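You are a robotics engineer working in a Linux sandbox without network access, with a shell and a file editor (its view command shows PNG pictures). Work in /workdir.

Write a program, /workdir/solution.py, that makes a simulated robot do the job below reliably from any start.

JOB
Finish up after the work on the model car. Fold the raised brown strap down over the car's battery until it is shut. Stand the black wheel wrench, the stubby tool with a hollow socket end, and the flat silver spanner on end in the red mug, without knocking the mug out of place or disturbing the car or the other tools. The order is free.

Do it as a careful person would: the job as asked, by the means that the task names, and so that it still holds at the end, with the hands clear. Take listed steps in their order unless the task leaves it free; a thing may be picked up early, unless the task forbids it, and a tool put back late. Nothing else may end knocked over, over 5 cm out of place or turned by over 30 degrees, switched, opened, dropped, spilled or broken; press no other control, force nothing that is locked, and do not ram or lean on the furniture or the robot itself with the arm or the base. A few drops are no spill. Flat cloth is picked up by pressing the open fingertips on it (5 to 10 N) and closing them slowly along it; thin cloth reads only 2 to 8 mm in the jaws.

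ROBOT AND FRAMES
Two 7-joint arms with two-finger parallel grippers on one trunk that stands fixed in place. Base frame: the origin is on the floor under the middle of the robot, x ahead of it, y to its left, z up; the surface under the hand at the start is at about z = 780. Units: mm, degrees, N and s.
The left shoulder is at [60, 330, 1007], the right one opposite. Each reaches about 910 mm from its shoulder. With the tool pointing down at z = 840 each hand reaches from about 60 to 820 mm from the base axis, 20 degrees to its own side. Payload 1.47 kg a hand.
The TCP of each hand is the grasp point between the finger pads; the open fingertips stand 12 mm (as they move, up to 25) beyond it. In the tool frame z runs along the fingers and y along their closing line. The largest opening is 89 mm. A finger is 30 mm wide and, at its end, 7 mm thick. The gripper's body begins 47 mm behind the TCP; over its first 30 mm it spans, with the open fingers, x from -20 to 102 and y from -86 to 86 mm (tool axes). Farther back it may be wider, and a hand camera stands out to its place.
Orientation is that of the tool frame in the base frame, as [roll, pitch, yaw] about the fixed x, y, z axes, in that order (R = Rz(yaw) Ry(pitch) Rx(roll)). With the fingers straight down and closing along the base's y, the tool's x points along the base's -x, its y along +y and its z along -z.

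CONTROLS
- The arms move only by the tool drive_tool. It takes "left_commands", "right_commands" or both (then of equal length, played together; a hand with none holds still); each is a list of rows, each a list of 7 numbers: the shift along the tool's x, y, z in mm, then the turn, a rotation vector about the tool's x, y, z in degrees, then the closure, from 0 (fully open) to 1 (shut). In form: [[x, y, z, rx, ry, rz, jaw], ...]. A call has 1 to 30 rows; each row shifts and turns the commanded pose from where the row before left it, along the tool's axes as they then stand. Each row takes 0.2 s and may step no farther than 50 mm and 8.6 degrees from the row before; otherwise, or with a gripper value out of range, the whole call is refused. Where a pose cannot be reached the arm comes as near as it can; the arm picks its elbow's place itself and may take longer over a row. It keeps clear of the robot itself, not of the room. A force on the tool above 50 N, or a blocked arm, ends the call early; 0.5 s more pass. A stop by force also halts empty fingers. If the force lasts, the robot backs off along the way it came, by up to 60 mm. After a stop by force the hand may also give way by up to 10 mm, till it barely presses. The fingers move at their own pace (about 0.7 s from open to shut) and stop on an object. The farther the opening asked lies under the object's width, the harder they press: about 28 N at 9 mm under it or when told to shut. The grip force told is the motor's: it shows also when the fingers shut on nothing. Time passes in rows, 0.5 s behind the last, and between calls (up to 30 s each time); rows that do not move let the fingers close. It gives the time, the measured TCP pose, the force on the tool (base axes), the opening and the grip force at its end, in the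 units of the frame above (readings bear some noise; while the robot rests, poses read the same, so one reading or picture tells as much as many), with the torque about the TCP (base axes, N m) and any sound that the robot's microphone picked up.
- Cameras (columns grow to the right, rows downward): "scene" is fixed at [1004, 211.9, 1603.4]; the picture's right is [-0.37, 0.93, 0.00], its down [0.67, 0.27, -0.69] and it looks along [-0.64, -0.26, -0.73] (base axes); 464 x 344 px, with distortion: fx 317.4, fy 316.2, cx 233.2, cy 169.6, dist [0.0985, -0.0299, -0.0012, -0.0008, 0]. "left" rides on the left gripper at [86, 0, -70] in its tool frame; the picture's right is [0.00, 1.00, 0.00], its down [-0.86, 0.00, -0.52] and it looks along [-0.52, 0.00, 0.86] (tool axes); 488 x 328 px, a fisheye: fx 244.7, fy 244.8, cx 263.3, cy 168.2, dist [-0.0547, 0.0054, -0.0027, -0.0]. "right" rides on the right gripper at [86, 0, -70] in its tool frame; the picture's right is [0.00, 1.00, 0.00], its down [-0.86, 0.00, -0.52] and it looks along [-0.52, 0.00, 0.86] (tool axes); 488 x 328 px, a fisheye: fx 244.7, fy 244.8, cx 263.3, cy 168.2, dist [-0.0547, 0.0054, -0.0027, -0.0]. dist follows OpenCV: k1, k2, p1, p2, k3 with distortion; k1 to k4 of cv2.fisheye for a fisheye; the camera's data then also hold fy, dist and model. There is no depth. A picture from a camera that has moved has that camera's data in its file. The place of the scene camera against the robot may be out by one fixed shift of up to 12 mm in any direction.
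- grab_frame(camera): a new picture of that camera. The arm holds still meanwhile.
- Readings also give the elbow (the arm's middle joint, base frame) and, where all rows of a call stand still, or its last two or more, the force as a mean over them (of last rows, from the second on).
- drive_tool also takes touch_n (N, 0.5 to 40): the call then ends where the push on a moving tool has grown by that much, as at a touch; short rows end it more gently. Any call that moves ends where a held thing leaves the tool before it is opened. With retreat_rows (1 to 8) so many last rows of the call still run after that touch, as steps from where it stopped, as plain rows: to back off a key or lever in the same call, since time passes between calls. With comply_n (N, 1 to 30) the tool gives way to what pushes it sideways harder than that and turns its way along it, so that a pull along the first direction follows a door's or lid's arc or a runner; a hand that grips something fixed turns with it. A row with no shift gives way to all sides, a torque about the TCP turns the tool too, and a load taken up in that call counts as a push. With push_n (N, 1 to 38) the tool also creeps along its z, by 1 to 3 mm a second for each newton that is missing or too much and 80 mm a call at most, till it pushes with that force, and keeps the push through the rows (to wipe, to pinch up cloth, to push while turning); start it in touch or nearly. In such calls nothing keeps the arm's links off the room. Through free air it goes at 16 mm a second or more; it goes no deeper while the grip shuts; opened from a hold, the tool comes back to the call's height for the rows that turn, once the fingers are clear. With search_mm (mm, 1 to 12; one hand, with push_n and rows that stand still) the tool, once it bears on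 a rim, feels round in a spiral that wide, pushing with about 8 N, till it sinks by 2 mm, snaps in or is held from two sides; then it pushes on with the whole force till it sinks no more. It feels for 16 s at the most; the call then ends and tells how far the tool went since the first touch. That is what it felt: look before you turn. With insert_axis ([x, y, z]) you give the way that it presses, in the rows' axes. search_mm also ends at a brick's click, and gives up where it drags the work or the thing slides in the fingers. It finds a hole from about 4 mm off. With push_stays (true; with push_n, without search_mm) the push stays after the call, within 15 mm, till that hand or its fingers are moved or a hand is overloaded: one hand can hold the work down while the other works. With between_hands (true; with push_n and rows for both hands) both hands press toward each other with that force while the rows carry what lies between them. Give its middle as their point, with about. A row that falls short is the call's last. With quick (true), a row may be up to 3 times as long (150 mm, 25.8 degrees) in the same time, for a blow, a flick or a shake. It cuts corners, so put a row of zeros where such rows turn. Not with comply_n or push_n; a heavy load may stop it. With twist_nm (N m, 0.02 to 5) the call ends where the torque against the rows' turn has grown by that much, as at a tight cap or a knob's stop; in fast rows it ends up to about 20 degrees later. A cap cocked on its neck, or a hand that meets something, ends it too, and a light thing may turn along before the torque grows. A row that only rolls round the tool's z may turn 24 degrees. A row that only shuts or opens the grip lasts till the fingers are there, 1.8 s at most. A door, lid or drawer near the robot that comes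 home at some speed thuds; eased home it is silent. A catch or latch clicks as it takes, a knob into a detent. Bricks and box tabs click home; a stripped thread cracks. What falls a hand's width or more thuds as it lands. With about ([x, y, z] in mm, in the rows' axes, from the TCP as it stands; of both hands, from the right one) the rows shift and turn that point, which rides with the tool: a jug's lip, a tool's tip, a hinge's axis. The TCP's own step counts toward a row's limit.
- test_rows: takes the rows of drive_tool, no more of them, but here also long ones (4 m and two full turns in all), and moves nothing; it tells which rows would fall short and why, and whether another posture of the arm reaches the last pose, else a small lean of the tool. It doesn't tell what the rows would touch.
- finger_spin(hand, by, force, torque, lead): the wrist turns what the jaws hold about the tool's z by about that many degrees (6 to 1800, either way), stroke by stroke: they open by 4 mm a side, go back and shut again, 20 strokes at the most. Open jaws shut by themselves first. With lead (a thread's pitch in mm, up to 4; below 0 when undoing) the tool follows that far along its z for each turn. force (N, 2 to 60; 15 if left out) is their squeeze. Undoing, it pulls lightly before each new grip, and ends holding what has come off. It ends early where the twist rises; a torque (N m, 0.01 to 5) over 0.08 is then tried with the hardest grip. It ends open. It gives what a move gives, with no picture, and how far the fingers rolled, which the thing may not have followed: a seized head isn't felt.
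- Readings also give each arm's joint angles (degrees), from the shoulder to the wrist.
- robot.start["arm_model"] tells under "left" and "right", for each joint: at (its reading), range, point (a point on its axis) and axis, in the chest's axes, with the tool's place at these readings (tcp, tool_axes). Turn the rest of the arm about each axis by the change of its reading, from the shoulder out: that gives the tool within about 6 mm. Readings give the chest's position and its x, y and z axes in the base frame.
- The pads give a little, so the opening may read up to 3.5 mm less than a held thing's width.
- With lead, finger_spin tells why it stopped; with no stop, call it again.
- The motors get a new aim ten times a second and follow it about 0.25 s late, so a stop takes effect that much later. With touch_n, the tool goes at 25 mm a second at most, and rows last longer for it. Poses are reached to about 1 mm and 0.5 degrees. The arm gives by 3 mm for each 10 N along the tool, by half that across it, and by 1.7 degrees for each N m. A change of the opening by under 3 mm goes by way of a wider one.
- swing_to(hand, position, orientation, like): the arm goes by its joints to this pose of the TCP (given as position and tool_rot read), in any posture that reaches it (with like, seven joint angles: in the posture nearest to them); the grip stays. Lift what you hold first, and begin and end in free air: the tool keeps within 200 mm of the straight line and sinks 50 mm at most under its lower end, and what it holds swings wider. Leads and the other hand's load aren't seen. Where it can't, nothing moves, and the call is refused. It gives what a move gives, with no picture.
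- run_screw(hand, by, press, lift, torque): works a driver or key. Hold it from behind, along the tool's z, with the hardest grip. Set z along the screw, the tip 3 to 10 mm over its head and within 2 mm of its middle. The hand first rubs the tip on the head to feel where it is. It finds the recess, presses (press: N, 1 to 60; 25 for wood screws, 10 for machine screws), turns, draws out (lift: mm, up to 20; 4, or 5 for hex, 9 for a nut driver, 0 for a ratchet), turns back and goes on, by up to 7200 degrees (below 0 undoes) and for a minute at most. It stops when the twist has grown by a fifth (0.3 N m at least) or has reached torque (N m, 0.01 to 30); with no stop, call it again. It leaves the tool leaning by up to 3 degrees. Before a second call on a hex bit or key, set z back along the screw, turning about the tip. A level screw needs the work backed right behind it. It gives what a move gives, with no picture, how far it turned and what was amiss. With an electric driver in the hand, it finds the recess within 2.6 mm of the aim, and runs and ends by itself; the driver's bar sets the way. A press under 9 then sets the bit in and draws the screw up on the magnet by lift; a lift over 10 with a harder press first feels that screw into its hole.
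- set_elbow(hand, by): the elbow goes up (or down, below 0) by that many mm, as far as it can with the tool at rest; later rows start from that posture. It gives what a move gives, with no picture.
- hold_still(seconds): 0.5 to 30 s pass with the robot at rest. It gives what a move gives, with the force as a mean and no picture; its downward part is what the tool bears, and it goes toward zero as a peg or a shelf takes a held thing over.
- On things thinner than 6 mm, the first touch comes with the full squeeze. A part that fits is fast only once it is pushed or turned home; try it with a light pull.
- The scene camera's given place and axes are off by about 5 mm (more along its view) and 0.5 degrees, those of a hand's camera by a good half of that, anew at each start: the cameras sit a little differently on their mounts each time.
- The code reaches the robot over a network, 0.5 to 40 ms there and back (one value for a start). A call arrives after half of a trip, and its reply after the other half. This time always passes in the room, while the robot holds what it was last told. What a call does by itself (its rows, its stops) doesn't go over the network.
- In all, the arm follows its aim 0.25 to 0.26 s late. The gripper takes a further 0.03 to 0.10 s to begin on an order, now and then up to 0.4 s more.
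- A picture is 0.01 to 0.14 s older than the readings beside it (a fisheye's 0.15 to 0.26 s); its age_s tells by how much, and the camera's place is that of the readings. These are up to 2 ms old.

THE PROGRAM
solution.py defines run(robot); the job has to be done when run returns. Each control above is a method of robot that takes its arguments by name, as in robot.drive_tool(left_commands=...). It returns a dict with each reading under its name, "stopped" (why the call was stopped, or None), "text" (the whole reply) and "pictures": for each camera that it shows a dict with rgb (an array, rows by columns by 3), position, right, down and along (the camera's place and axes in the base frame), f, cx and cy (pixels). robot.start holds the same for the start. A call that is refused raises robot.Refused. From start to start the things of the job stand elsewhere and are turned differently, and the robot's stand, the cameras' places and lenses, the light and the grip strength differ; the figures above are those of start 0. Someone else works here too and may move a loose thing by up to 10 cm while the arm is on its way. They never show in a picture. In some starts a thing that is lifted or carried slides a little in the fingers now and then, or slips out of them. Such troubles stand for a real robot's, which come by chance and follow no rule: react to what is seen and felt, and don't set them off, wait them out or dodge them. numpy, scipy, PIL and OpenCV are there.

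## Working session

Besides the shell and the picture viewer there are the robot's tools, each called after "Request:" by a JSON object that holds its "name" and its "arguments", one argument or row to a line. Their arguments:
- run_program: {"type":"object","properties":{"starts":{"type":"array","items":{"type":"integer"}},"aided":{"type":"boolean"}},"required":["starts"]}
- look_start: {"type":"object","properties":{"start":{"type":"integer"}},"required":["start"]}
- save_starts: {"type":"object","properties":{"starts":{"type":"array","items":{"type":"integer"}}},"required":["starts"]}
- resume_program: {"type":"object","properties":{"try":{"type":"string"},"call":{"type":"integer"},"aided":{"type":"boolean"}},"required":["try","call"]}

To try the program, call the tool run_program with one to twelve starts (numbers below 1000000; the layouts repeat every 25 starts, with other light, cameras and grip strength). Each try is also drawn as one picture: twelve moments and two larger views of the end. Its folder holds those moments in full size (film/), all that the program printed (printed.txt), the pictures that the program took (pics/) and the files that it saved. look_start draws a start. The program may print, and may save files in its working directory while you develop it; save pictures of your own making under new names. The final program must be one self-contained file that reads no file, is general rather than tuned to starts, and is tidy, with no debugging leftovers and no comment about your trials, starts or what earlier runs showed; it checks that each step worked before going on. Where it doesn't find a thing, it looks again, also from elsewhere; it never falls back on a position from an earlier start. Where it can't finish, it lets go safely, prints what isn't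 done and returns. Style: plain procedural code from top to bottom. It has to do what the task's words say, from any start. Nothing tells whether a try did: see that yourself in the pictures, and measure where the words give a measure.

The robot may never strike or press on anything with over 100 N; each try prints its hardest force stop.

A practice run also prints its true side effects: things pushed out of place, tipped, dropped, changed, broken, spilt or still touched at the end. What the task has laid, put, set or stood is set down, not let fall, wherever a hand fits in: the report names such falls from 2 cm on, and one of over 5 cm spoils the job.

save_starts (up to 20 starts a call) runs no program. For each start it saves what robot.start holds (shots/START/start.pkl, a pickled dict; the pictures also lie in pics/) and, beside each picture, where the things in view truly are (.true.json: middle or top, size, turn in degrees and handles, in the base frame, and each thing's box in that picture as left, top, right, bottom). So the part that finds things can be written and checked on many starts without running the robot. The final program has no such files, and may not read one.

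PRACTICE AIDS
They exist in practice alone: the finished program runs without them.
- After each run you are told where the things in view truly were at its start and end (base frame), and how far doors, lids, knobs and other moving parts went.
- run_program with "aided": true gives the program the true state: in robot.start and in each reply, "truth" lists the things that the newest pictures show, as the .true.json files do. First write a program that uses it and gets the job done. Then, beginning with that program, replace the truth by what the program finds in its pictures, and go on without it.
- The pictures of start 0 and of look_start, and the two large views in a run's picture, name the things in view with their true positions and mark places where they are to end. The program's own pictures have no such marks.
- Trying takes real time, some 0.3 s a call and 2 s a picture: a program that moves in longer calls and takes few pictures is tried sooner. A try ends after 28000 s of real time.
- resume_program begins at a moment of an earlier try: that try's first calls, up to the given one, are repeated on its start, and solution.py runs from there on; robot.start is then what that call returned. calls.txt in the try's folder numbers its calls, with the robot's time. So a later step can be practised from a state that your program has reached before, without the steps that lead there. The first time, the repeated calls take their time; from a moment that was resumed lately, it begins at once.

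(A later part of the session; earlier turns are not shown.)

```bash
cd /workdir; sed -n 420,640p src/d_act.py; cat dev/z_debug.py; cat L; cat dev/ed.py
```

```text
# ---------------------------------------------------------------- standing a tool in the mug

def carry(job, hand, goal):
    """Carry the held tool to a pose; gives whether there was a way."""
    for way in plan_carry(job, hand, job["held"][hand], goal):
        if can_follow(job, hand, way):
            drive(job, hand, way, mm=30.0, degrees=8.0)
            return True
    return False


def foot_of(job, hand):
    """Where the held tool's free end is."""
    tcp, axes = measured(job, hand)
    return tcp + axes @ job["held"][hand]["fit"][:3]


def bring_to_mug(job, hand):
    """Carry the tool to beside the mug, until the plan suits what the camera sees from there; gives the yaw."""
    scene, held = job["scene"], job["held"][hand]
    yaws = [yaw for yaw, _ in plan_stand(job, hand, held, held["source"])]
    for _ in range(5):
        yaw = next((yaw for yaw in yaws[:6] if carry(job, hand, way_to_mug(scene, held, yaw, held["source"])[0])), None)
        if yaw is None:
            raise Setback(f"there is no way to stand the {held['name']} in the mug as it is held")
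        view = look(job, hand)
        shift = note_held(job, hand, view)
        view = without_held(view, held)
        moved = note_mug(job, view, area_round(scene["mug"], 150))
        if moved is None:
            drive(job, hand, [raised(pose_of(job, hand), 90) + [0, 0, 0, 0, 25]])
            view = without_held(look(job, hand), held)
            if note_mug(job, view, area_round(scene["mug"], 250)) is None:
                raise Setback("the mug is no longer where it was")
        elif moved < 10 and shift < 10:
            return yaw
        for other in scene["standing"]:
            ends, rating = fit_standing([view], other, scene["mug"])
            if rating >= SEEN_STANDING[other] + 0.1:
                scene["standing"][other] = ends - at_height(scene["mug"], 0.0)
        yaws = [yaw for yaw, _ in plan_stand(job, hand, held, held["source"])]
    raise Setback("the mug does not stay in one place")


def lower_into_mug(job, hand, yaw):
    """Turn the tool on end and lower it into the mug; gives whether its foot bears on the mug's floor."""
    scene, held = job["scene"], job["held"][hand]

    def pose_at(height, share=0.0):
        """Into an empty mug the foot goes at its middle; the share tells how far it is from there to its spot."""
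        foot = scene["mug"] + spot * (1.0 if scene["standing"] else share)
        return upright_pose(held, at_height(foot, height), yaw, lean * share)

    def mug_in_place(view):
        places = ground_grid(area_round(scene["mug"], 5), 2.0, 0.0).reshape(-1, 3)
        return rate_mug(without_held(view, held), places, 2.0).max() >= SEEN["mug from close"]

    spot, lean, _ = best_spot(scene, held, yaw)
    way = [way_to_mug(scene, held, yaw, held["source"])[1], pose_at(entry_height(scene))]
    if not can_follow(job, hand, way + [pose_at(MUG_FLOOR, 1.0)]):
        job["bad yaws"].append(yaw)
        return False
    drive(job, hand, way, mm=30.0)
    note_held(job, hand, look(job, hand))
    if drive(job, hand, [pose_at(entry_height(scene)), pose_at(MUG_RIM + 8)], mm=4.0, touch=3.0):
        job["bad yaws"].append(yaw)
        return False
    view = look(job, hand)
    if not mug_in_place(view) or note_held(job, hand, view) > 12:
        return False
    spot, lean, worth = best_spot(scene, held, yaw)
    if worth < -50 or drive(job, hand, [pose_at(MUG_RIM + 8), pose_at(MUG_FLOOR + 45)], mm=4.0, touch=3.0):
        job["bad yaws"].append(yaw)
        return False
    if not mug_in_place(look(job, hand)):
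        return False
    way = [pose_at(MUG_FLOOR + 45 - 37 * share, share) for share in (0.33, 0.67, 1.0)]
    touched = drive(job, hand, way, mm=3.0, degrees=1.5, touch=3.0)
    touched = touched or drive(job, hand, [pose_at(MUG_FLOOR - 14, 1.0)], mm=0.8, touch=2.5)
    if touched and foot_of(job, hand)[2] < MUG_FLOOR + 12:
        return True
    job["bad yaws"].append(yaw)
    return False


def lift_tool(job, hand):
    """Raise the held tool straight up until it is clear of the mug."""
    rise = entry_height(job["scene"]) + 10 - foot_of(job, hand)[2]
    if rise > 0:
        drive(job, hand, [raised(pose_of(job, hand), rise)], mm=12.0)


def open_hand(job, hand):
    job["last seen"][job["held"][hand]["name"]] = foot_of(job, hand)
    job["held"][hand] = None
    set_fingers(job, hand, RELEASE_OPENING)


def let_go(job, hand):
    """Leave the tool standing in the mug and draw the fingers back off it."""
    open_hand(job, hand)
    clear = backed_off(pose_of(job, hand))
    drive(job, hand, [clear], mm=8.0)
    drive(job, hand, [raised(clear, max(TRAVEL_HEIGHT - clear[2], 0))])


def lay_down(job, hand):
    """Lay the held tool on a free place of the bench or, with no way to one, on what is under it."""
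    held = job["held"][hand]
    if np.linalg.norm(foot_of(job, hand)[:2] - job["scene"]["mug"]) < MUG_RADIUS:
        lift_tool(job, hand)
    for place in free_places(job, hand, held)[:8]:
        if carry(job, hand, raised(grip_pose(held, place), 100)):
            drive(job, hand, [raised(grip_pose(held, place), 45)])
            break
    now = pose_of(job, hand)
    drive(job, hand, [raised(now, BENCH - now[2])], mm=2.0, touch=3.0)
    open_hand(job, hand)


def rise(job, hand):
    now = pose_of(job, hand)
    if now[2] < TRAVEL_HEIGHT - 30:
        drive(job, hand, [raised(now, 30)], mm=10.0)
        drive(job, hand, [raised(now, TRAVEL_HEIGHT - now[2])])


def recover(job):
    """After a setback: lay down what is still held, and bring the hands up."""
    for hand in HANDS:
        for _ in range(4):
            try:
                if job["held"][hand] and opening_of(job, hand) < 3:
                    open_hand(job, hand)
                elif job["held"][hand]:
                    lay_down(job, hand)
                rise(job, hand)
                break
            except Setback as setback:
                print("Recovering:", setback)


def choose_far_side(job):
    """The side of the mug that the spanner's hand is least likely to come from: there the wrench goes."""
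    scene = job["scene"]
    source = scene["lying"].get("spanner", np.array([BENCH_MIDDLE_X, 300.0]))
    held = nominal_hold("spanner", -1, TILTS[0], REACH["spanner", -1])
    merits = np.maximum(stand_merits(job, HANDS[int(source[1] < -100)], held, source), 0)
    merits = sum(np.roll(merits, shift) for shift in range(-2, 3))
    scene["far side"] = -heading(STAND_YAWS[np.argmax(merits)])[:2]


def stand_tool(job, name):
    job["bad yaws"] = []
    choose_far_side(job)
    hand = take_tool(job, name)
    if not job["held"][hand]["can stand"]:
        raise Setback(f"the {name} must be shifted to where it can be gripped near its end")
    for _ in range(4):
        if lower_into_mug(job, hand, bring_to_mug(job, hand)):
            let_go(job, hand)
            return
        print(f"The {name} did not go into the mug as planned; looking again.")
        lift_tool(job, hand)
    raise Setback(f"the {name} does not go into the mug")


def stand_tools(job):
    """Stand the tools in the mug, the wrench first, until both are seen there or have had their tries."""
    scene = job["scene"]
    for name in 2 * list(LENGTH):
        for _ in range(MOST_STEPS):
            if name in scene["standing"]:
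                break
            try:
                if scene["mug"] is None:
                    search_mug(job)
                elif name in scene["lying"]:
                    stand_tool(job, name)
                else:
                    locate(job, name)
            except Setback as setback:
                print(f"{name.capitalize()}:", setback)
                job["setback count"] += 1
                recover(job)


# ---------------------------------------------------------------- the job

def run(robot):
    job = {"robot": robot, "reading": robot.start, "models": {hand: arm_model(robot.start, hand) for hand in HANDS},
           "cameras": {hand: {"shift": np.zeros(3), "rating": SEEN["fingers"]} for hand in HANDS},
           "closure": dict.fromkeys(HANDS, 0.0), "held": dict.fromkeys(HANDS), "heard": "", "last hand": "right",
           "last seen": {}, "setbacks": [], "setback count": 0, "bad yaws": [],
           "scene": {"car": None, "mug": None, "handle free": None, "far side": None, "clutter": None,
                     "lying": {}, "standing": {}}}
    job["aim"] = {hand: measured(job, hand) for hand in HANDS}
    survey(job)

    missing = [] if shut_strap(job) else ["the strap is not shut"]
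    stand_tools(job)
    missing += [f"the {name} does not stand in the mug" for name in LENGTH if name not in job["scene"]["standing"]]

    try:
        park(job, job["last hand"])
    except Setback as setback:
        print("Parking:", setback)
    print("Not done: " + "; ".join(missing) + "." if missing else "The strap is shut and both tools stand in the mug.")


# ======== development logging
import pickle as _pk, time as _tm, traceback as _tb
np.set_printoptions(precision=1, suppress=True, linewidth=170)
_D = {"truth": {}, "n": 0, "t": 0.0, "calls": 0, "log": []}
_TN = {"wrench": "wheel wrench", "spanner": "spanner"}


class _Spy:
    def __init__(self, robot):
        self._r = robot
        self.start, self.Refused = robot.start, robot.Refused
        self._take(robot.start)

    def _take(self, r):
        for t in r.get("truth") or []:
            _D["truth"][t["name"]] = dict(t, seen_at=_D["calls"])
        _D["t"] = r.get("time", _D["t"])

    def __getattr__(self, name):
        f = getattr(self._r, name)

        def g(**k):
            r = f(**k)
            _D["calls"] += 1
            self._take(r)
            if name == "grab_frame":
                _D["n"] += 1
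                _D["rgb"] = r["pictures"][k["camera"]]["rgb"]
            if r.get("stopped") and "as much as" not in r["stopped"]:
                _P("   STOP", name, r["stopped"][:200])
            if r.get("heard"):
                _P("   HEARD", r["heard"])
            return r
        return g


def _P(*a):
    with open("log.txt", "a") as f:
        _print(f"[{_D['calls']:3d} {_D['t']:5.0f}s]", *a, file=f)


_print = print


def print(*a):
    _P("##", *a)
    _print(*a)


def _true_mug():
    t = _D["truth"].get("mug")
    return None if t is None else np.array(t["centre"][:2]) - 18.6 * heading(t["yaw"])[:2]


def _wrap(name, after):
    f = globals()[name]

    def g(*a, **k):
        t0 = _tm.process_time()
        r = f(*a, **k)
        after(r, _tm.process_time() - t0, *a, **k)
        return r
    globals()[name] = g


def _after_look(view, dt, job, hand, *a, **k):
    view["n"] = _D["n"]
    if job["cameras"][hand]["rating"] != _D.get("cam" + hand):
        _D["cam" + hand] = job["cameras"][hand]["rating"]
        _P(f"  camera {hand} {job['cameras'][hand]['shift']} r={_D['cam' + hand]:.2f}")
    small = {k: v for k, v in view.items() if k != "planes"}
    _pk.dump({"view": small, "rgb": _D["rgb"], "opening": opening_of(job, hand), "hand": hand, "truth": _D["truth"], "calls": _D["calls"],
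              "held": job["held"][hand], "camera": job["cameras"][hand], "scene": job["scene"]}, open(f"v{_D['n']:03d}.pkl", "wb"))


def _after_tool(r, dt, view, name, *a, **k):
    t = _D["truth"].get(_TN[name])
    e = "" if t is None else f"err {r[0][:2] - t['centre'][:2]} {wrap(r[0][2] - t['yaw']):.1f}"
    _P(f"  v{view.get('n', 0)} find {name} {r[0]} r={r[1]:.2f} {e} {dt:.1f}s")


def _after_mug(r, dt, view, *a, **k):
    t = _true_mug()
    _P(f"  v{view.get('n', 0)} mug {r[0]} r={r[1]:.2f}", "" if t is None else f"err {r[0] - t}", f"{dt:.1f}s")


def _true_axis(t):
    return np.array(t["centre"])


def _after_held(r, dt, view, held, *a, **k):
    t = _D["truth"].get(_TN[held["name"]])
    tip, axis = r[0][:3], held_axis(r[0])
    c = view["tcp"] + view["tool_axes"] @ (tip - axis * LENGTH[held["name"]] / 2)
    e = "" if t is None else f"err(tool) {view['tool_axes'].T @ (c - t['centre'])} tilt {t.get('tilt')} true(tool) {view['tool_axes'].T @ (t['centre'] - view['tcp'])}"
    _P(f"  v{view.get('n', 0)} held {held['name']} d={r[0] - held['fit']} reach {(tip - held['grip']) @ axis:.0f} r={r[1]:.2f} {e} {dt:.1f}s")


def _after_standing(r, dt, views, name, mug, *a, **k):
    t = _D["truth"].get(_TN[name])
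    d = r[0][1] - r[0][0]
    e = "" if t is None else f"err {r[0].mean(0) - t['centre']} tilt {t.get('tilt')}"
    _P(f"  v{views[0].get('n', 0)} standing {name} foot {r[0][0][:2] - mug} lean {np.degrees(np.arccos(d[2] / np.linalg.norm(d))):.0f} to {bearing(d):.0f} r={r[1]:.2f} {e} {dt:.1f}s")


def _after_strap(r, dt, *a, **k):
    t = _D["truth"].get("left battery strap")
    e = "" if t is None else f"err {on_car(r[0], HINGE)[0] - t['pivot']} now {t.get('now')}"
    _P(f"  strap car {r[0]} angle {r[1]:.1f} r={r[2]:.2f} {e} {dt:.1f}s")


def _after_drive(r, dt, job, hand, way, mm=0, degrees=0, touch=None, **k):
    _P(f"drive {hand} -> {pose_of(job, hand)} told {np.array(way[-1])}" if r else f"drive {hand} -> {pose_of(job, hand)}", "TOUCH" if r else "",
       f"F {job['reading'][hand + '_wrist_force']} op {opening_of(job, hand)}")


_wrap("look", _after_look)
_wrap("find_tool", _after_tool)
_wrap("find_mug", _after_mug)
_fit_mug = fit_mug


def fit_mug(view, guess):
    import sys
    r = _fit_mug(view, guess)
    if sys._getframe(1).f_code.co_name != "<genexpr>" or sys._getframe(2).f_code.co_name == "inspect_mug":
        _after_mug(r, 0.0, view)
    return r


_wrap("fit_held", _after_held)
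_wrap("fit_standing", _after_standing)
_wrap("fit_strap", _after_strap)
_wrap("drive", _after_drive)
_wrap("swing", lambda r, dt, job, hand, *a, **k: _P(f"swing {hand} -> {pose_of(job, hand)} q {joints_of(job, hand)}"))
_wrap("set_fingers", lambda r, dt, job, hand, o: _P(f"fingers {hand} {o} -> {opening_of(job, hand)}"))
_wrap("best_spot", lambda r, dt, *a, **k: __import__("sys")._getframe(2).f_code.co_name == "lower_into_mug" and _P("  spot", r[0], f"lean {r[1]:.0f} worth {r[2]:.1f}"))
_wrap("choose_grip", lambda p, dt, *a, **k: _P(f"  grip {p['hand']} end {p['held']['end']} fit {p['held']['fit']} open {p['opening']} merit {p['merit']:.1f} stand {p['held']['can stand']} {dt:.1f}s"))
_wrap("plan_stand", lambda p, dt, *a, **k: _P("  stand", [(int(y), round(float(m), 1)) for y, m in p[:5]], f"{dt:.1f}s"))
_run = run


def run(robot):
    try:
        _run(_Spy(robot))
    except Exception:
        print(_tb.format_exc())
#!/bin/bash
# L run [grep-args]: compact log
cut -c1-${W:-165} /workdir/runs/$1*/log.txt | grep -v "fingers \(left\|right\)\|   stand \[\|camera "
import os; os.chdir('/workdir')
def sub(p, a, b, new):
    s=open(p).read(); i=s.index(a); j=s.index(b,i) if b else len(s)
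    open(p,'w').write(s[:i]+new+s[j:])
def rep(p, old, new):
    s=open(p).read(); assert s.count(old)==1,(p,old,s.count(old)); open(p,'w').write(s.replace(old,new))
A,B,C,D=('src/'+n+'.py' for n in('a_head','b_see','c_plan','d_act'))
```

```bash
cd /workdir; cat src/c_plan.py
```

```text
# ---------------------------------------------------------------- the arm's model

def arm_model(start, hand):
    given, chest = start["arm_model"][hand], np.array(start["chest axes"]).T
    axes = unit(np.array(given["axis"]) @ chest.T)
    limits = np.array(given["range"], float)
    limits[3], limits[5] = np.clip(limits[3], 12, 164), np.clip(limits[5], -70, 155)
    model = {"at": np.array(given["at"]), "limits": limits, "axes": axes,
             "skew": np.array([np.cross(np.eye(3), axis) for axis in axes]),
             "points": np.array(given["point"]) @ chest.T + start["chest position"],
             "tcp": chest @ given["tcp"] + start["chest position"],
             "tool": Rotation.from_matrix(chest @ np.array(given["tool_axes"]).T).as_matrix()}
    model["parked"] = postures(model, PARK[hand][None], np.zeros(1))[0]
    return model


def forward(model, joints):
    """TCP, tool axes, and a point and the direction of each joint's axis, for rows of joint angles."""
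    turns = np.radians(joints - model["at"])[..., None, None]
    spin, shift = np.tile(np.eye(3), (len(joints), 1, 1)), np.zeros((len(joints), 3))
    points, axes = [], []
    for j, skew in enumerate(model["skew"]):
        points.append(spin @ model["points"][j] + shift)
        axes.append(spin @ model["axes"][j])
        spin = spin @ (np.eye(3) + np.sin(turns[:, j]) * skew + (1 - np.cos(turns[:, j])) * (skew @ skew))
        shift = points[-1] - spin @ model["points"][j]
    return spin @ model["tcp"] + shift, spin @ model["tool"], np.stack(points, 1), np.stack(axes, 1)


def solve(model, joints, poses, rounds):
    """Joint angles near the given ones for rows of hand poses, and by how much they miss."""
    goal = tool_axes(poses[:, 3], poses[:, 4])
    for _ in range(rounds):
        tcp, tool, points, axes = forward(model, joints)
        error = np.c_[(poses[:, :3] - tcp) / 300, Rotation.from_matrix(goal @ tool.transpose(0, 2, 1)).as_rotvec()]
        effect = np.concatenate([np.cross(axes, tcp[:, None] - points) / 300, axes], 2)
        change = (effect @ np.linalg.solve(effect.transpose(0, 2, 1) @ effect + 1e-3 * np.eye(6), error[..., None]))
        change = np.degrees(change[..., 0])
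        joints = joints + change / np.maximum(1, np.abs(change).max(1, keepdims=True) / 20)
    return joints, 300 * np.linalg.norm(error, axis=1)


def postures(model, poses, swivels):
    """Elbow-up joint angles for rows of hand poses, with the elbow swung aside by about the given angles."""
    joints = np.tile([0.0, 0.0, 0.0, 90.0, 0.0, 90.0, 0.0], (len(poses), 1))
    joints[:, 0] = bearing(poses[:, :3] - model["points"][0]) * np.sign(model["axes"][0, 2]) - 0.7 * swivels
    joints[:, 2] = swivels
    _, tool, _, axes = forward(model, joints)
    joints[:, 6] = wrap(poses[:, 3] - bearing(tool[:, :, 0])) * np.sign(axes[:, 6, 2])
    for share, rounds in ((0.0, 12), (0.25, 3), (0.5, 3), (0.75, 3), (1.0, 5)):
        joints, _ = solve(model, joints, poses * [1, 1, 1, 1, share], rounds)
    joints[:, ::2] = wrap(joints[:, ::2])
    return joints


def arm_spheres(model, joints):
    """Spheres [x, y, z, radius] for the upper arm, the forearm and the wrist."""
    tcp, tool, points, axes = forward(model, joints)
    back = axes[:, 4] * np.sign(((points[:, 3] - points[:, 4]) * axes[:, 4]).sum(1, keepdims=True))
    parts = [((points[:, 1] + points[:, 2]) / 2, 70), (points[:, 3], 75)]
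    parts += [(points[:, 4] + length * back, 58) for length in (0, 80, 160, 240)]
    parts += [(tcp - length * tool[:, :, 2], 47) for length in (170, 215, 260)]
    return np.stack([np.c_[centre, np.full(len(centre), radius)] for centre, radius in parts], 1)


# ---------------------------------------------------------------- what is in the way

def spheres_along(a, b, radius):
    count = max(2, int(np.linalg.norm(np.subtract(b, a)) / max(0.7 * radius, 5)) + 1)
    return np.c_[np.linspace(a, b, count), np.full(count, float(radius))]


def car_spheres(car, whole):
    """The car's wheels, posts, aerial and leads; the whole car also has its deck and its strap."""
    ring = np.array([[23, 36 * np.cos(a), AXLE_HEIGHT + 36 * np.sin(a), 27] for a in np.radians(range(0, 360, 30))])
    parts = [ring, ring + [0, WHEELBASE, 0, 0]]
    bars = [([52, -58, 170], [230, -58, 170], 18), ([145, 95, 135], [145, 35, 275], 8),
            ([91, 174, 105], [105, 178, 150], 7), ([105, 178, 150], [150, 190, 150], 7),
            ([110, 245, 110], [190, 245, 110], 35), ([70, 420, 150], [220, 420, 150], 30)]
    if whole:
        bars += [([115, -80, 75], [115, 470, 75], 50), ([60, 440, 75], [220, 440, 75], 50),
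                 ([103, 27, 100], [103, 100, 225], 14)]
    parts += [spheres_along(np.add(a, BENCH * UP), np.add(b, BENCH * UP), radius) for a, b, radius in bars]
    parts = np.vstack(parts)
    return np.c_[on_car(car, parts[:, :3]), parts[:, 3]]


def mug_spheres(scene):
    """The mug's wall, its handle wherever that may point, and the tools that stand in it."""
    centre = at_height(scene["mug"], 0.0)
    ring = centre + (MUG_RADIUS - 2) * heading(np.arange(0, 360, 7.5))
    parts = [np.c_[ring + (MUG_RIM - 2) * UP, np.full(len(ring), 2.5)],
             spheres_along(centre + (BENCH + 15) * UP, centre + (MUG_RIM - MUG_RADIUS - 3) * UP, MUG_RADIUS + 2)]
    for way in HANDLE_WAYS[~scene["handle free"]]:
        parts.append(np.c_[centre + heading(way) * HANDLE_ARC[:, :1] + HANDLE_ARC[:, 1:] * UP, np.full(5, 9.0)])
    for name, ends in scene["standing"].items():
        foot, top = centre + ends
        parts.append(spheres_along(foot, top - 6 * unit(top - foot), 13.5 if name == "wrench" else 11))
    return np.vstack(parts)


def obstacles(job, hand, but=None, whole_car=True):
    """Spheres for all that this hand must keep clear of, the rest of the robot included: its other arm is parked."""
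    scene, other = job["scene"], HANDS[hand == "left"]
    tcp, model = PARK[other][:3], job["models"][other]
    parts = [arm_spheres(model, model["parked"][None])[0] + [0, 0, 0, ARM_MARGIN],
             spheres_along(tcp + 30 * UP, tcp + 110 * UP, 105 + ARM_MARGIN), spheres_along(*POST, 35)]
    for side, radius in ((hand, 75), (other, 75 + ARM_MARGIN)):
        shoulder = job["models"][side]["points"][0]
        parts.append(spheres_along(shoulder - 250 * UP, shoulder + 20 * UP, radius))
    if scene["car"] is not None:
        parts.append(car_spheres(scene["car"], whole_car))
    if scene["mug"] is not None:
        parts.append(mug_spheres(scene))
    parts += [spheres_along(*lying_ends(name, place), 13) for name, place in scene["lying"].items() if name != but]
    return np.vstack(parts)


def hand_gaps(poses, boxes, spheres):
    """For rows of hand poses, the least gap between the hand's boxes and the spheres."""
    gaps = np.full(len(poses), 100.0)
    if len(spheres):
        local = (spheres[:, :3] - poses[:, None, :3]) @ tool_axes(poses[:, 3], poses[:, 4])
        for low, high in boxes:
            beyond = np.maximum(np.maximum(low - local, local - high), 0)
            gaps = np.minimum(gaps, (np.sqrt((beyond * beyond).sum(-1)) - spheres[:, 3]).min(1))
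    return gaps


def held_boxes(held):
    centres = held["fit"][:3] - np.linspace(10, LENGTH[held["name"]] - 10, 7)[:, None] * held_axis(held["fit"])
    return np.stack([centres - 14, centres + 14], 1)


def rate_paths(model, joints, paths, boxes, spheres):
    """Follow many hand paths from the given joint angles.

    Gives for each its least gap (mm), its least room to a joint's limit (degrees; below 0 if the arm
    cannot follow) and how far its busiest joint turns.
    """
    gap, room, travel = np.full(len(paths), 100.0), np.full(len(paths), 180.0), np.zeros_like(joints)
    corners = box_corners(boxes[4:]).reshape(-1, 3)
    for poses in paths.transpose(1, 0, 2):
        moved, miss = solve(model, joints, poses, 5)
        travel, joints = travel + np.abs(moved - joints), moved
        spare = np.minimum(joints - model["limits"][:, 0], model["limits"][:, 1] - joints).min(1)
        room = np.minimum(room, np.where(miss < 3, spare, -miss))
        arm = arm_spheres(model, joints)[:, 2:]
        apart = np.linalg.norm(arm[:, :, None, :3] - spheres[:, :3], axis=-1) - arm[..., 3:] - spheres[:, 3]
        lowest = poses[:, 2] + (tool_axes(poses[:, 3], poses[:, 4])[:, 2] @ corners.T).min(1)
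        gap = np.min([gap, apart.min((1, 2)), (arm[..., 2] - arm[..., 3]).min(1) - BENCH, lowest - BENCH,
                      hand_gaps(poses, boxes, spheres)], 0)
    return gap, room, travel.max(1)


def merit(gap, room, travel):
    """One figure for a path: more is better, and below 0 it cannot be used."""
    good = 2 + np.minimum(gap, 20) / 20 + np.minimum(room, 20) / 20 - travel / 300
    return np.where((gap > 4) & (room > 2), good, -100.0)


def between(corners, count):
    """Paths with so many poses for each leg through rows of corner poses, given as (path, corner, 5)."""
    corners = np.asarray(corners, float)
    shares = np.arange(1, count + 1)[:, None] / count
    legs = [corners[:, k, None] + shares * (corners[:, k + 1] - corners[:, k])[:, None]
            for k in range(corners.shape[1] - 1)]
    return np.concatenate([corners[:, :1]] + legs, 1)


def rate_ways(job, hand, ways, boxes, spheres, swivels=(-50, -25, 0, 25, 50)):
    """The merit of each way (a list of corner poses), and the joint angles that it is best begun with."""
    model, count = job["models"][hand], len(swivels)
    paths = np.repeat(between(ways, 3), count, 0)
    swivels = np.tile(np.array(swivels, float), len(ways))
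    joints = postures(model, paths[:, 0], swivels)
    merits = (merit(*rate_paths(model, joints, paths, boxes, spheres)) - np.abs(swivels) / 250).reshape(-1, count)
    return merits.max(1), joints.reshape(-1, count, 7)[np.arange(len(ways)), merits.argmax(1)]


# ---------------------------------------------------------------- planning the grip and the stand

def nominal_hold(name, end, tilt, reach):
    """How a tool sits in fingers that took it off the bench leaning by tilt, so far from the end left free."""
    fit = np.array([0.0, 0.0, 0.0, tilt])
    grip = np.array([-15.0, 0, fingertip(GRIP_WIDTH[name])]) + AXIS_HEIGHT[name] * tool_axes(0, tilt)[2]
    fit[:3] = grip + reach * held_axis(fit)
    return {"name": name, "end": end, "grip": grip, "fit": fit, "can stand": reach == REACH[name, end]}


def grip_pose(held, place):
    """The hand pose in which the tool, lying at that place, sits in the fingers as given."""
    free_end = lying_ends(held["name"], place)[(held["end"] + 1) // 2]
    return pose_with(held["fit"][:3], free_end, place[2] + 90 - 90 * held["end"], held["fit"][3])


def upright_pose(held, foot, yaw, lean=0.0):
    """The hand pose that holds the tool on end with its foot at a place, its top leaning toward the hand."""
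    return pose_with(held["fit"][:3], foot, yaw, held["fit"][3] - 90 - lean)


def entry_height(scene):
    return max([MUG_RIM] + [ends[1, 2] for ends in scene["standing"].values()]) + 20


def way_to_mug(scene, held, yaw, source):
    """Poses beside the mug, on the side that the tool comes from: one to see into it, one with the tool on end."""
    inland = (source[:2] + [BENCH_MIDDLE_X, source[1]]) / 2 - scene["mug"]
    beside = at_height(scene["mug"], entry_height(scene)) + np.copysign(100, inland @ heading(yaw + 90)[:2]) * heading(yaw + 90)
    return [pose_with(held["fit"][:3], beside + 25 * heading(yaw), yaw, -10.0), upright_pose(held, beside, yaw)]


def stand_merits(job, hand, held, source):
    """For each of STAND_YAWS, how well the arm can look into the mug and stand the tool in it."""
    scene, ways = job["scene"], []
    for yaw in STAND_YAWS:
        above = upright_pose(held, at_height(scene["mug"], entry_height(scene)), yaw)
        down = upright_pose(held, at_height(scene["mug"], MUG_FLOOR + 10), yaw, MOST_LEAN[held["name"]])
        ways.append(way_to_mug(scene, held, yaw, source) + [above, down, backed_off(down)])
    spheres = obstacles(job, hand, but=held["name"])
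    spheres = spheres[np.linalg.norm(spheres[:, :2] - scene["mug"], axis=1) > MUG_RADIUS + 5]
    return rate_ways(job, hand, ways, hand_boxes(RELEASE_OPENING), spheres, (0,))[0]


def backed_off(pose):
    return pose - np.r_[65 * tool_axes(pose[3], pose[4])[:, 2], 0, 0]


def best_spot(scene, held, yaw):
    """Where in the mug (from its axis) the tool's foot goes, for this yaw; gives the spot, the lean and a merit."""
    name = held["name"]
    spots = ground_grid((-26, 27, -26, 27), 2.0, 0.0).reshape(-1, 3)[:, :2]
    spots = spots[np.linalg.norm(spots, axis=1) < MUG_INSIDE - AXIS_HEIGHT[name] - 3]
    half = FOOT_WIDTH[name, held["end"]] / 2 - AXIS_HEIGHT[name]
    section = spots[:, None] + np.linspace(-half, half, 3)[:, None] * heading(yaw + 90)[:2]
    to_wall = MUG_INSIDE - AXIS_HEIGHT[name] - np.linalg.norm(section, axis=-1).max(1)
    gap = to_wall
    for other, ends in scene["standing"].items():
        gap = np.minimum(gap, segment_distance(section, *ends[:, :2]).min(1) - AXIS_HEIGHT[other] - AXIS_HEIGHT[name])
    ahead, aside = spots @ heading(yaw)[:2], spots @ heading(yaw + 90)[:2]
    to_rim = np.sqrt(np.maximum((MUG_INSIDE - 3) ** 2 - (np.abs(aside) + 6) ** 2, 0)) - ahead - 4
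    leans = np.clip(np.degrees(np.arctan2(to_rim, MUG_RIM - MUG_FLOOR)), 0, MOST_LEAN[name])
    poses = np.array([upright_pose(held, at_height(scene["mug"] + spot, MUG_FLOOR), yaw, lean)
                      for spot, lean in zip(spots, leans)])
    hand_gap = hand_gaps(poses, hand_boxes(RELEASE_OPENING), mug_spheres(scene))
    merits = np.minimum(gap, 6) / 3 + np.minimum(hand_gap, 8) / 4
    if scene["standing"] or name == "spanner":
        merits += np.minimum(gap, 12) / 8 + np.minimum(ahead, 14) / 30 - np.abs(aside) / 30
    else:
        merits += spots @ scene["far side"] / 20 - np.abs(to_wall - 6) / 4
    merits = np.where((gap > 1) & (hand_gap > 0.5), merits, merits - 100)
    return spots[np.argmax(merits)], leans[np.argmax(merits)], merits.max()


def plan_stand(job, hand, held, source):
    """The yaws from which the held tool can be stood in the mug, the best first, with their merits."""
    merits = stand_merits(job, hand, held, source)
    safe = np.minimum(merits, np.minimum(np.roll(merits, 1), np.roll(merits, -1)))
    failed = (np.abs(wrap(STAND_YAWS[:, None] - job["bad yaws"])) < 25).sum(1)
    found = [(yaw, worth + best_spot(job["scene"], held, yaw)[2])
             for yaw, worth in zip(STAND_YAWS, merits + 0.3 * np.maximum(safe, 0) - failed) if worth > -50]
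    return sorted([item for item in found if item[1] > -50], key=lambda item: -item[1])


def plan_grips(job, holds):
    """The ways to take a lying tool in one of the given holds, the best first."""
    name, plans = holds[0]["name"], []
    place = job["scene"]["lying"][name]
    poses = np.array([grip_pose(held, place) for held in holds])
    openings = [GRIP_WIDTH[name] + spare for spare in (20, 10)]
    finger_gaps = np.array([hand_gaps(poses, hand_boxes(opening), job["scene"]["clutter"]) for opening in openings])
    for hand in HANDS:
        ways = [[raised(pose, LOOK_LIFT), raised(pose, 60), pose] for pose in poses]
        spheres = obstacles(job, hand, but=name)
        if place[3] == MUG_RIM:
            spheres = spheres[(spheres[:, 2] > MUG_RIM) | (np.linalg.norm(spheres[:, :2] - place[:2], axis=1) > 130)]
        merits, joints = rate_ways(job, hand, ways, hand_boxes(openings[0]), spheres)
        for k in np.flatnonzero(merits > 0):
            narrow = int(finger_gaps[0, k] < 4)
            worth = (merits[k] + np.clip(finger_gaps[narrow, k], -4, 6) / 4 - 0.3 * narrow
                     - abs(holds[k]["fit"][3] - holds[0]["fit"][3]) / 25 + 0.2 * (holds[k]["end"] == -1)
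                     - 0.6 * job["setbacks"].count((name, hand, holds[k]["end"]))
                     - 0.3 * job["setbacks"].count((name, hand, -holds[k]["end"])))
            plans.append({"hand": hand, "held": holds[k], "opening": openings[narrow], "joints": joints[k],
                          "merit": worth})
    return sorted(plans, key=lambda plan: -plan["merit"])


def choose_grip(job, name):
    """The best grip from which the tool can be stood in the mug; failing that, one to shift it to a better place."""
    holds = [nominal_hold(name, end, tilt, REACH[name, end]) for end in (1, -1) for tilt in TILTS]
    for plan in plan_grips(job, holds):
        if plan["merit"] > 1 and plan_stand(job, plan["hand"], plan["held"], job["scene"]["lying"][name]):
            return plan
    plans = plan_grips(job, [nominal_hold(name, end, tilt, LENGTH[name] / 2 + offset)
                             for end in (1, -1) for tilt in SHIFT_TILTS for offset in (0, 18, -18, 35, -35)])
    if not plans:
        raise Setback(f"no way to grip the {name} is free")
    return plans[0]


def free_places(job, hand, held):
    """Places on the bare bench, near where the held tool came from, to lay it down; the roomiest first."""
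    name, source = held["name"], held["source"]
    places = np.array([[BENCH_MIDDLE_X + dx, source[1] + dy, source[2] + turn, BENCH]
                       for dx in (-60, -20, 20) for dy in range(-150, 151, 50) for turn in range(-90, 91, 45)])
    spheres = obstacles(job, hand, but=name)
    everything = np.vstack([spheres, job["scene"]["clutter"]])
    room = np.array([(segment_distance(everything[:, :3], *lying_ends(name, place)) - everything[:, 3]).min()
                     for place in places])
    ways = [[raised(grip_pose(held, place), height) for height in (100, 0)] for place in places]
    merits = rate_ways(job, hand, ways, hand_boxes(RELEASE_OPENING), spheres, (0,))[0]
    merits += np.minimum(room, 110) / 40 - np.linalg.norm((places - source)[:, :3], axis=1) / 200
    return [places[k] for k in np.argsort(-merits) if merits[k] > -50 and room[k] > 25]


def plan_carry(job, hand, held, goal):
    """Ways for the hand, with the held tool, from where it is to a pose, the best first.

    Low ways are preferred, and those that keep the tool over the bare bench.
    """
    model, start = job["models"][hand], pose_of(job, hand)
    shoulder, shares = model["points"][0], np.linspace(0, 1, 17)
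    spans = np.linalg.norm(np.array([start[:2], goal[:2]]) - shoulder[:2], axis=1)
    first = bearing(start[:3] - shoulder)
    sweep, bow, paths = wrap(bearing(goal[:3] - shoulder) - first), np.sin(np.pi * shares), []
    for lift, bulge, extra, lead in itertools.product((0, 70), (0, 90, -90), (0, 360, -360), (0.0, 0.15, -0.15)):
        path = np.tile(start, (len(shares), 1))
        spread = np.interp(shares, [0, 1], spans) + bulge * bow
        path[:, :2] = shoulder[:2] + spread[:, None] * heading(first + sweep * shares)[:, :2]
        path[:, 2] = start[2] + (goal[2] - start[2]) * shares + lift * bow ** 0.5
        path[:, 3] = start[3] + (wrap(goal[3] - start[3]) + extra) * shares
        path[:, 4] = start[4] + (goal[4] - start[4]) * (shares + lead * bow)
        paths.append(path)
    paths = np.array(paths)
    boxes = np.concatenate([hand_boxes(GRIP_WIDTH[held["name"]]), held_boxes(held)])
    joints = np.tile(joints_of(job, hand), (len(paths), 1))
    gap, room, travel = rate_paths(model, joints, paths[:, 1:], boxes, obstacles(job, hand, but=held["name"]))
    middle = paths[..., :3] + tool_axes(paths[..., 3], paths[..., 4]) @ held_ends(held, held["fit"]).mean(0)
    exposed = (np.clip(np.abs(middle[..., 0] - BENCH_MIDDLE_X) - 130, 0, 100) / 60
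               + (np.linalg.norm(middle[..., :2] - job["scene"]["mug"], axis=-1) < 85))
    length = np.linalg.norm(np.diff(middle, axis=1), axis=-1).sum(1)
    merits = merit(gap - 8, room + 6, travel) - exposed.mean(1) - (length + 2 * middle[..., 2].mean(1)) / 1000
    return [paths[k, 1:] for k in np.argsort(-merits)[:3] if merits[k] > -50]


def plan_strap(job, angle):
    """The ways for a shut hand to lay the strap down, the best first."""
    car, plans = job["scene"]["car"], []
    tips = [strap_point(angle, PUSH_RADIUS, 30) + 70 * UP, strap_point(angle, PUSH_RADIUS, 30)]
    tips += [strap_point(a, PUSH_RADIUS, 5 + 7 * np.sin(np.radians(a))) for a in np.linspace(max(angle, 6), 6, 6)]
    tips = on_car(car, tips + [strap_point(0, PUSH_RADIUS, 3)]) - 2 * heading(car[2])
    corner = np.array([15.0, 0, fingertip(0)])
    styles = list(itertools.product((180, 168, 192), (-35, -25, -45, -55)))
    ways = np.array([[pose_with(corner, tip, car[2] + yaw, pitch) for tip in tips] for yaw, pitch in styles])
    ways = np.concatenate([ways[:, :1] + np.r_[-110 * heading(car[2])[:2], 40, 0, 0], ways], 1)
    for hand in HANDS:
        merits, joints = rate_ways(job, hand, ways, hand_boxes(0), obstacles(job, hand, whole_car=False), (-25, 0, 25))
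        plans += [{"hand": hand, "way": ways[k], "joints": joints[k],
                   "merit": merits[k] - abs(yaw - 180) / 60 - abs(pitch + 35) / 40 - 0.5 * (hand != job["last hand"])}
                  for k, (yaw, pitch) in enumerate(styles) if merits[k] > 0]
    return sorted(plans, key=lambda plan: -plan["merit"])
```

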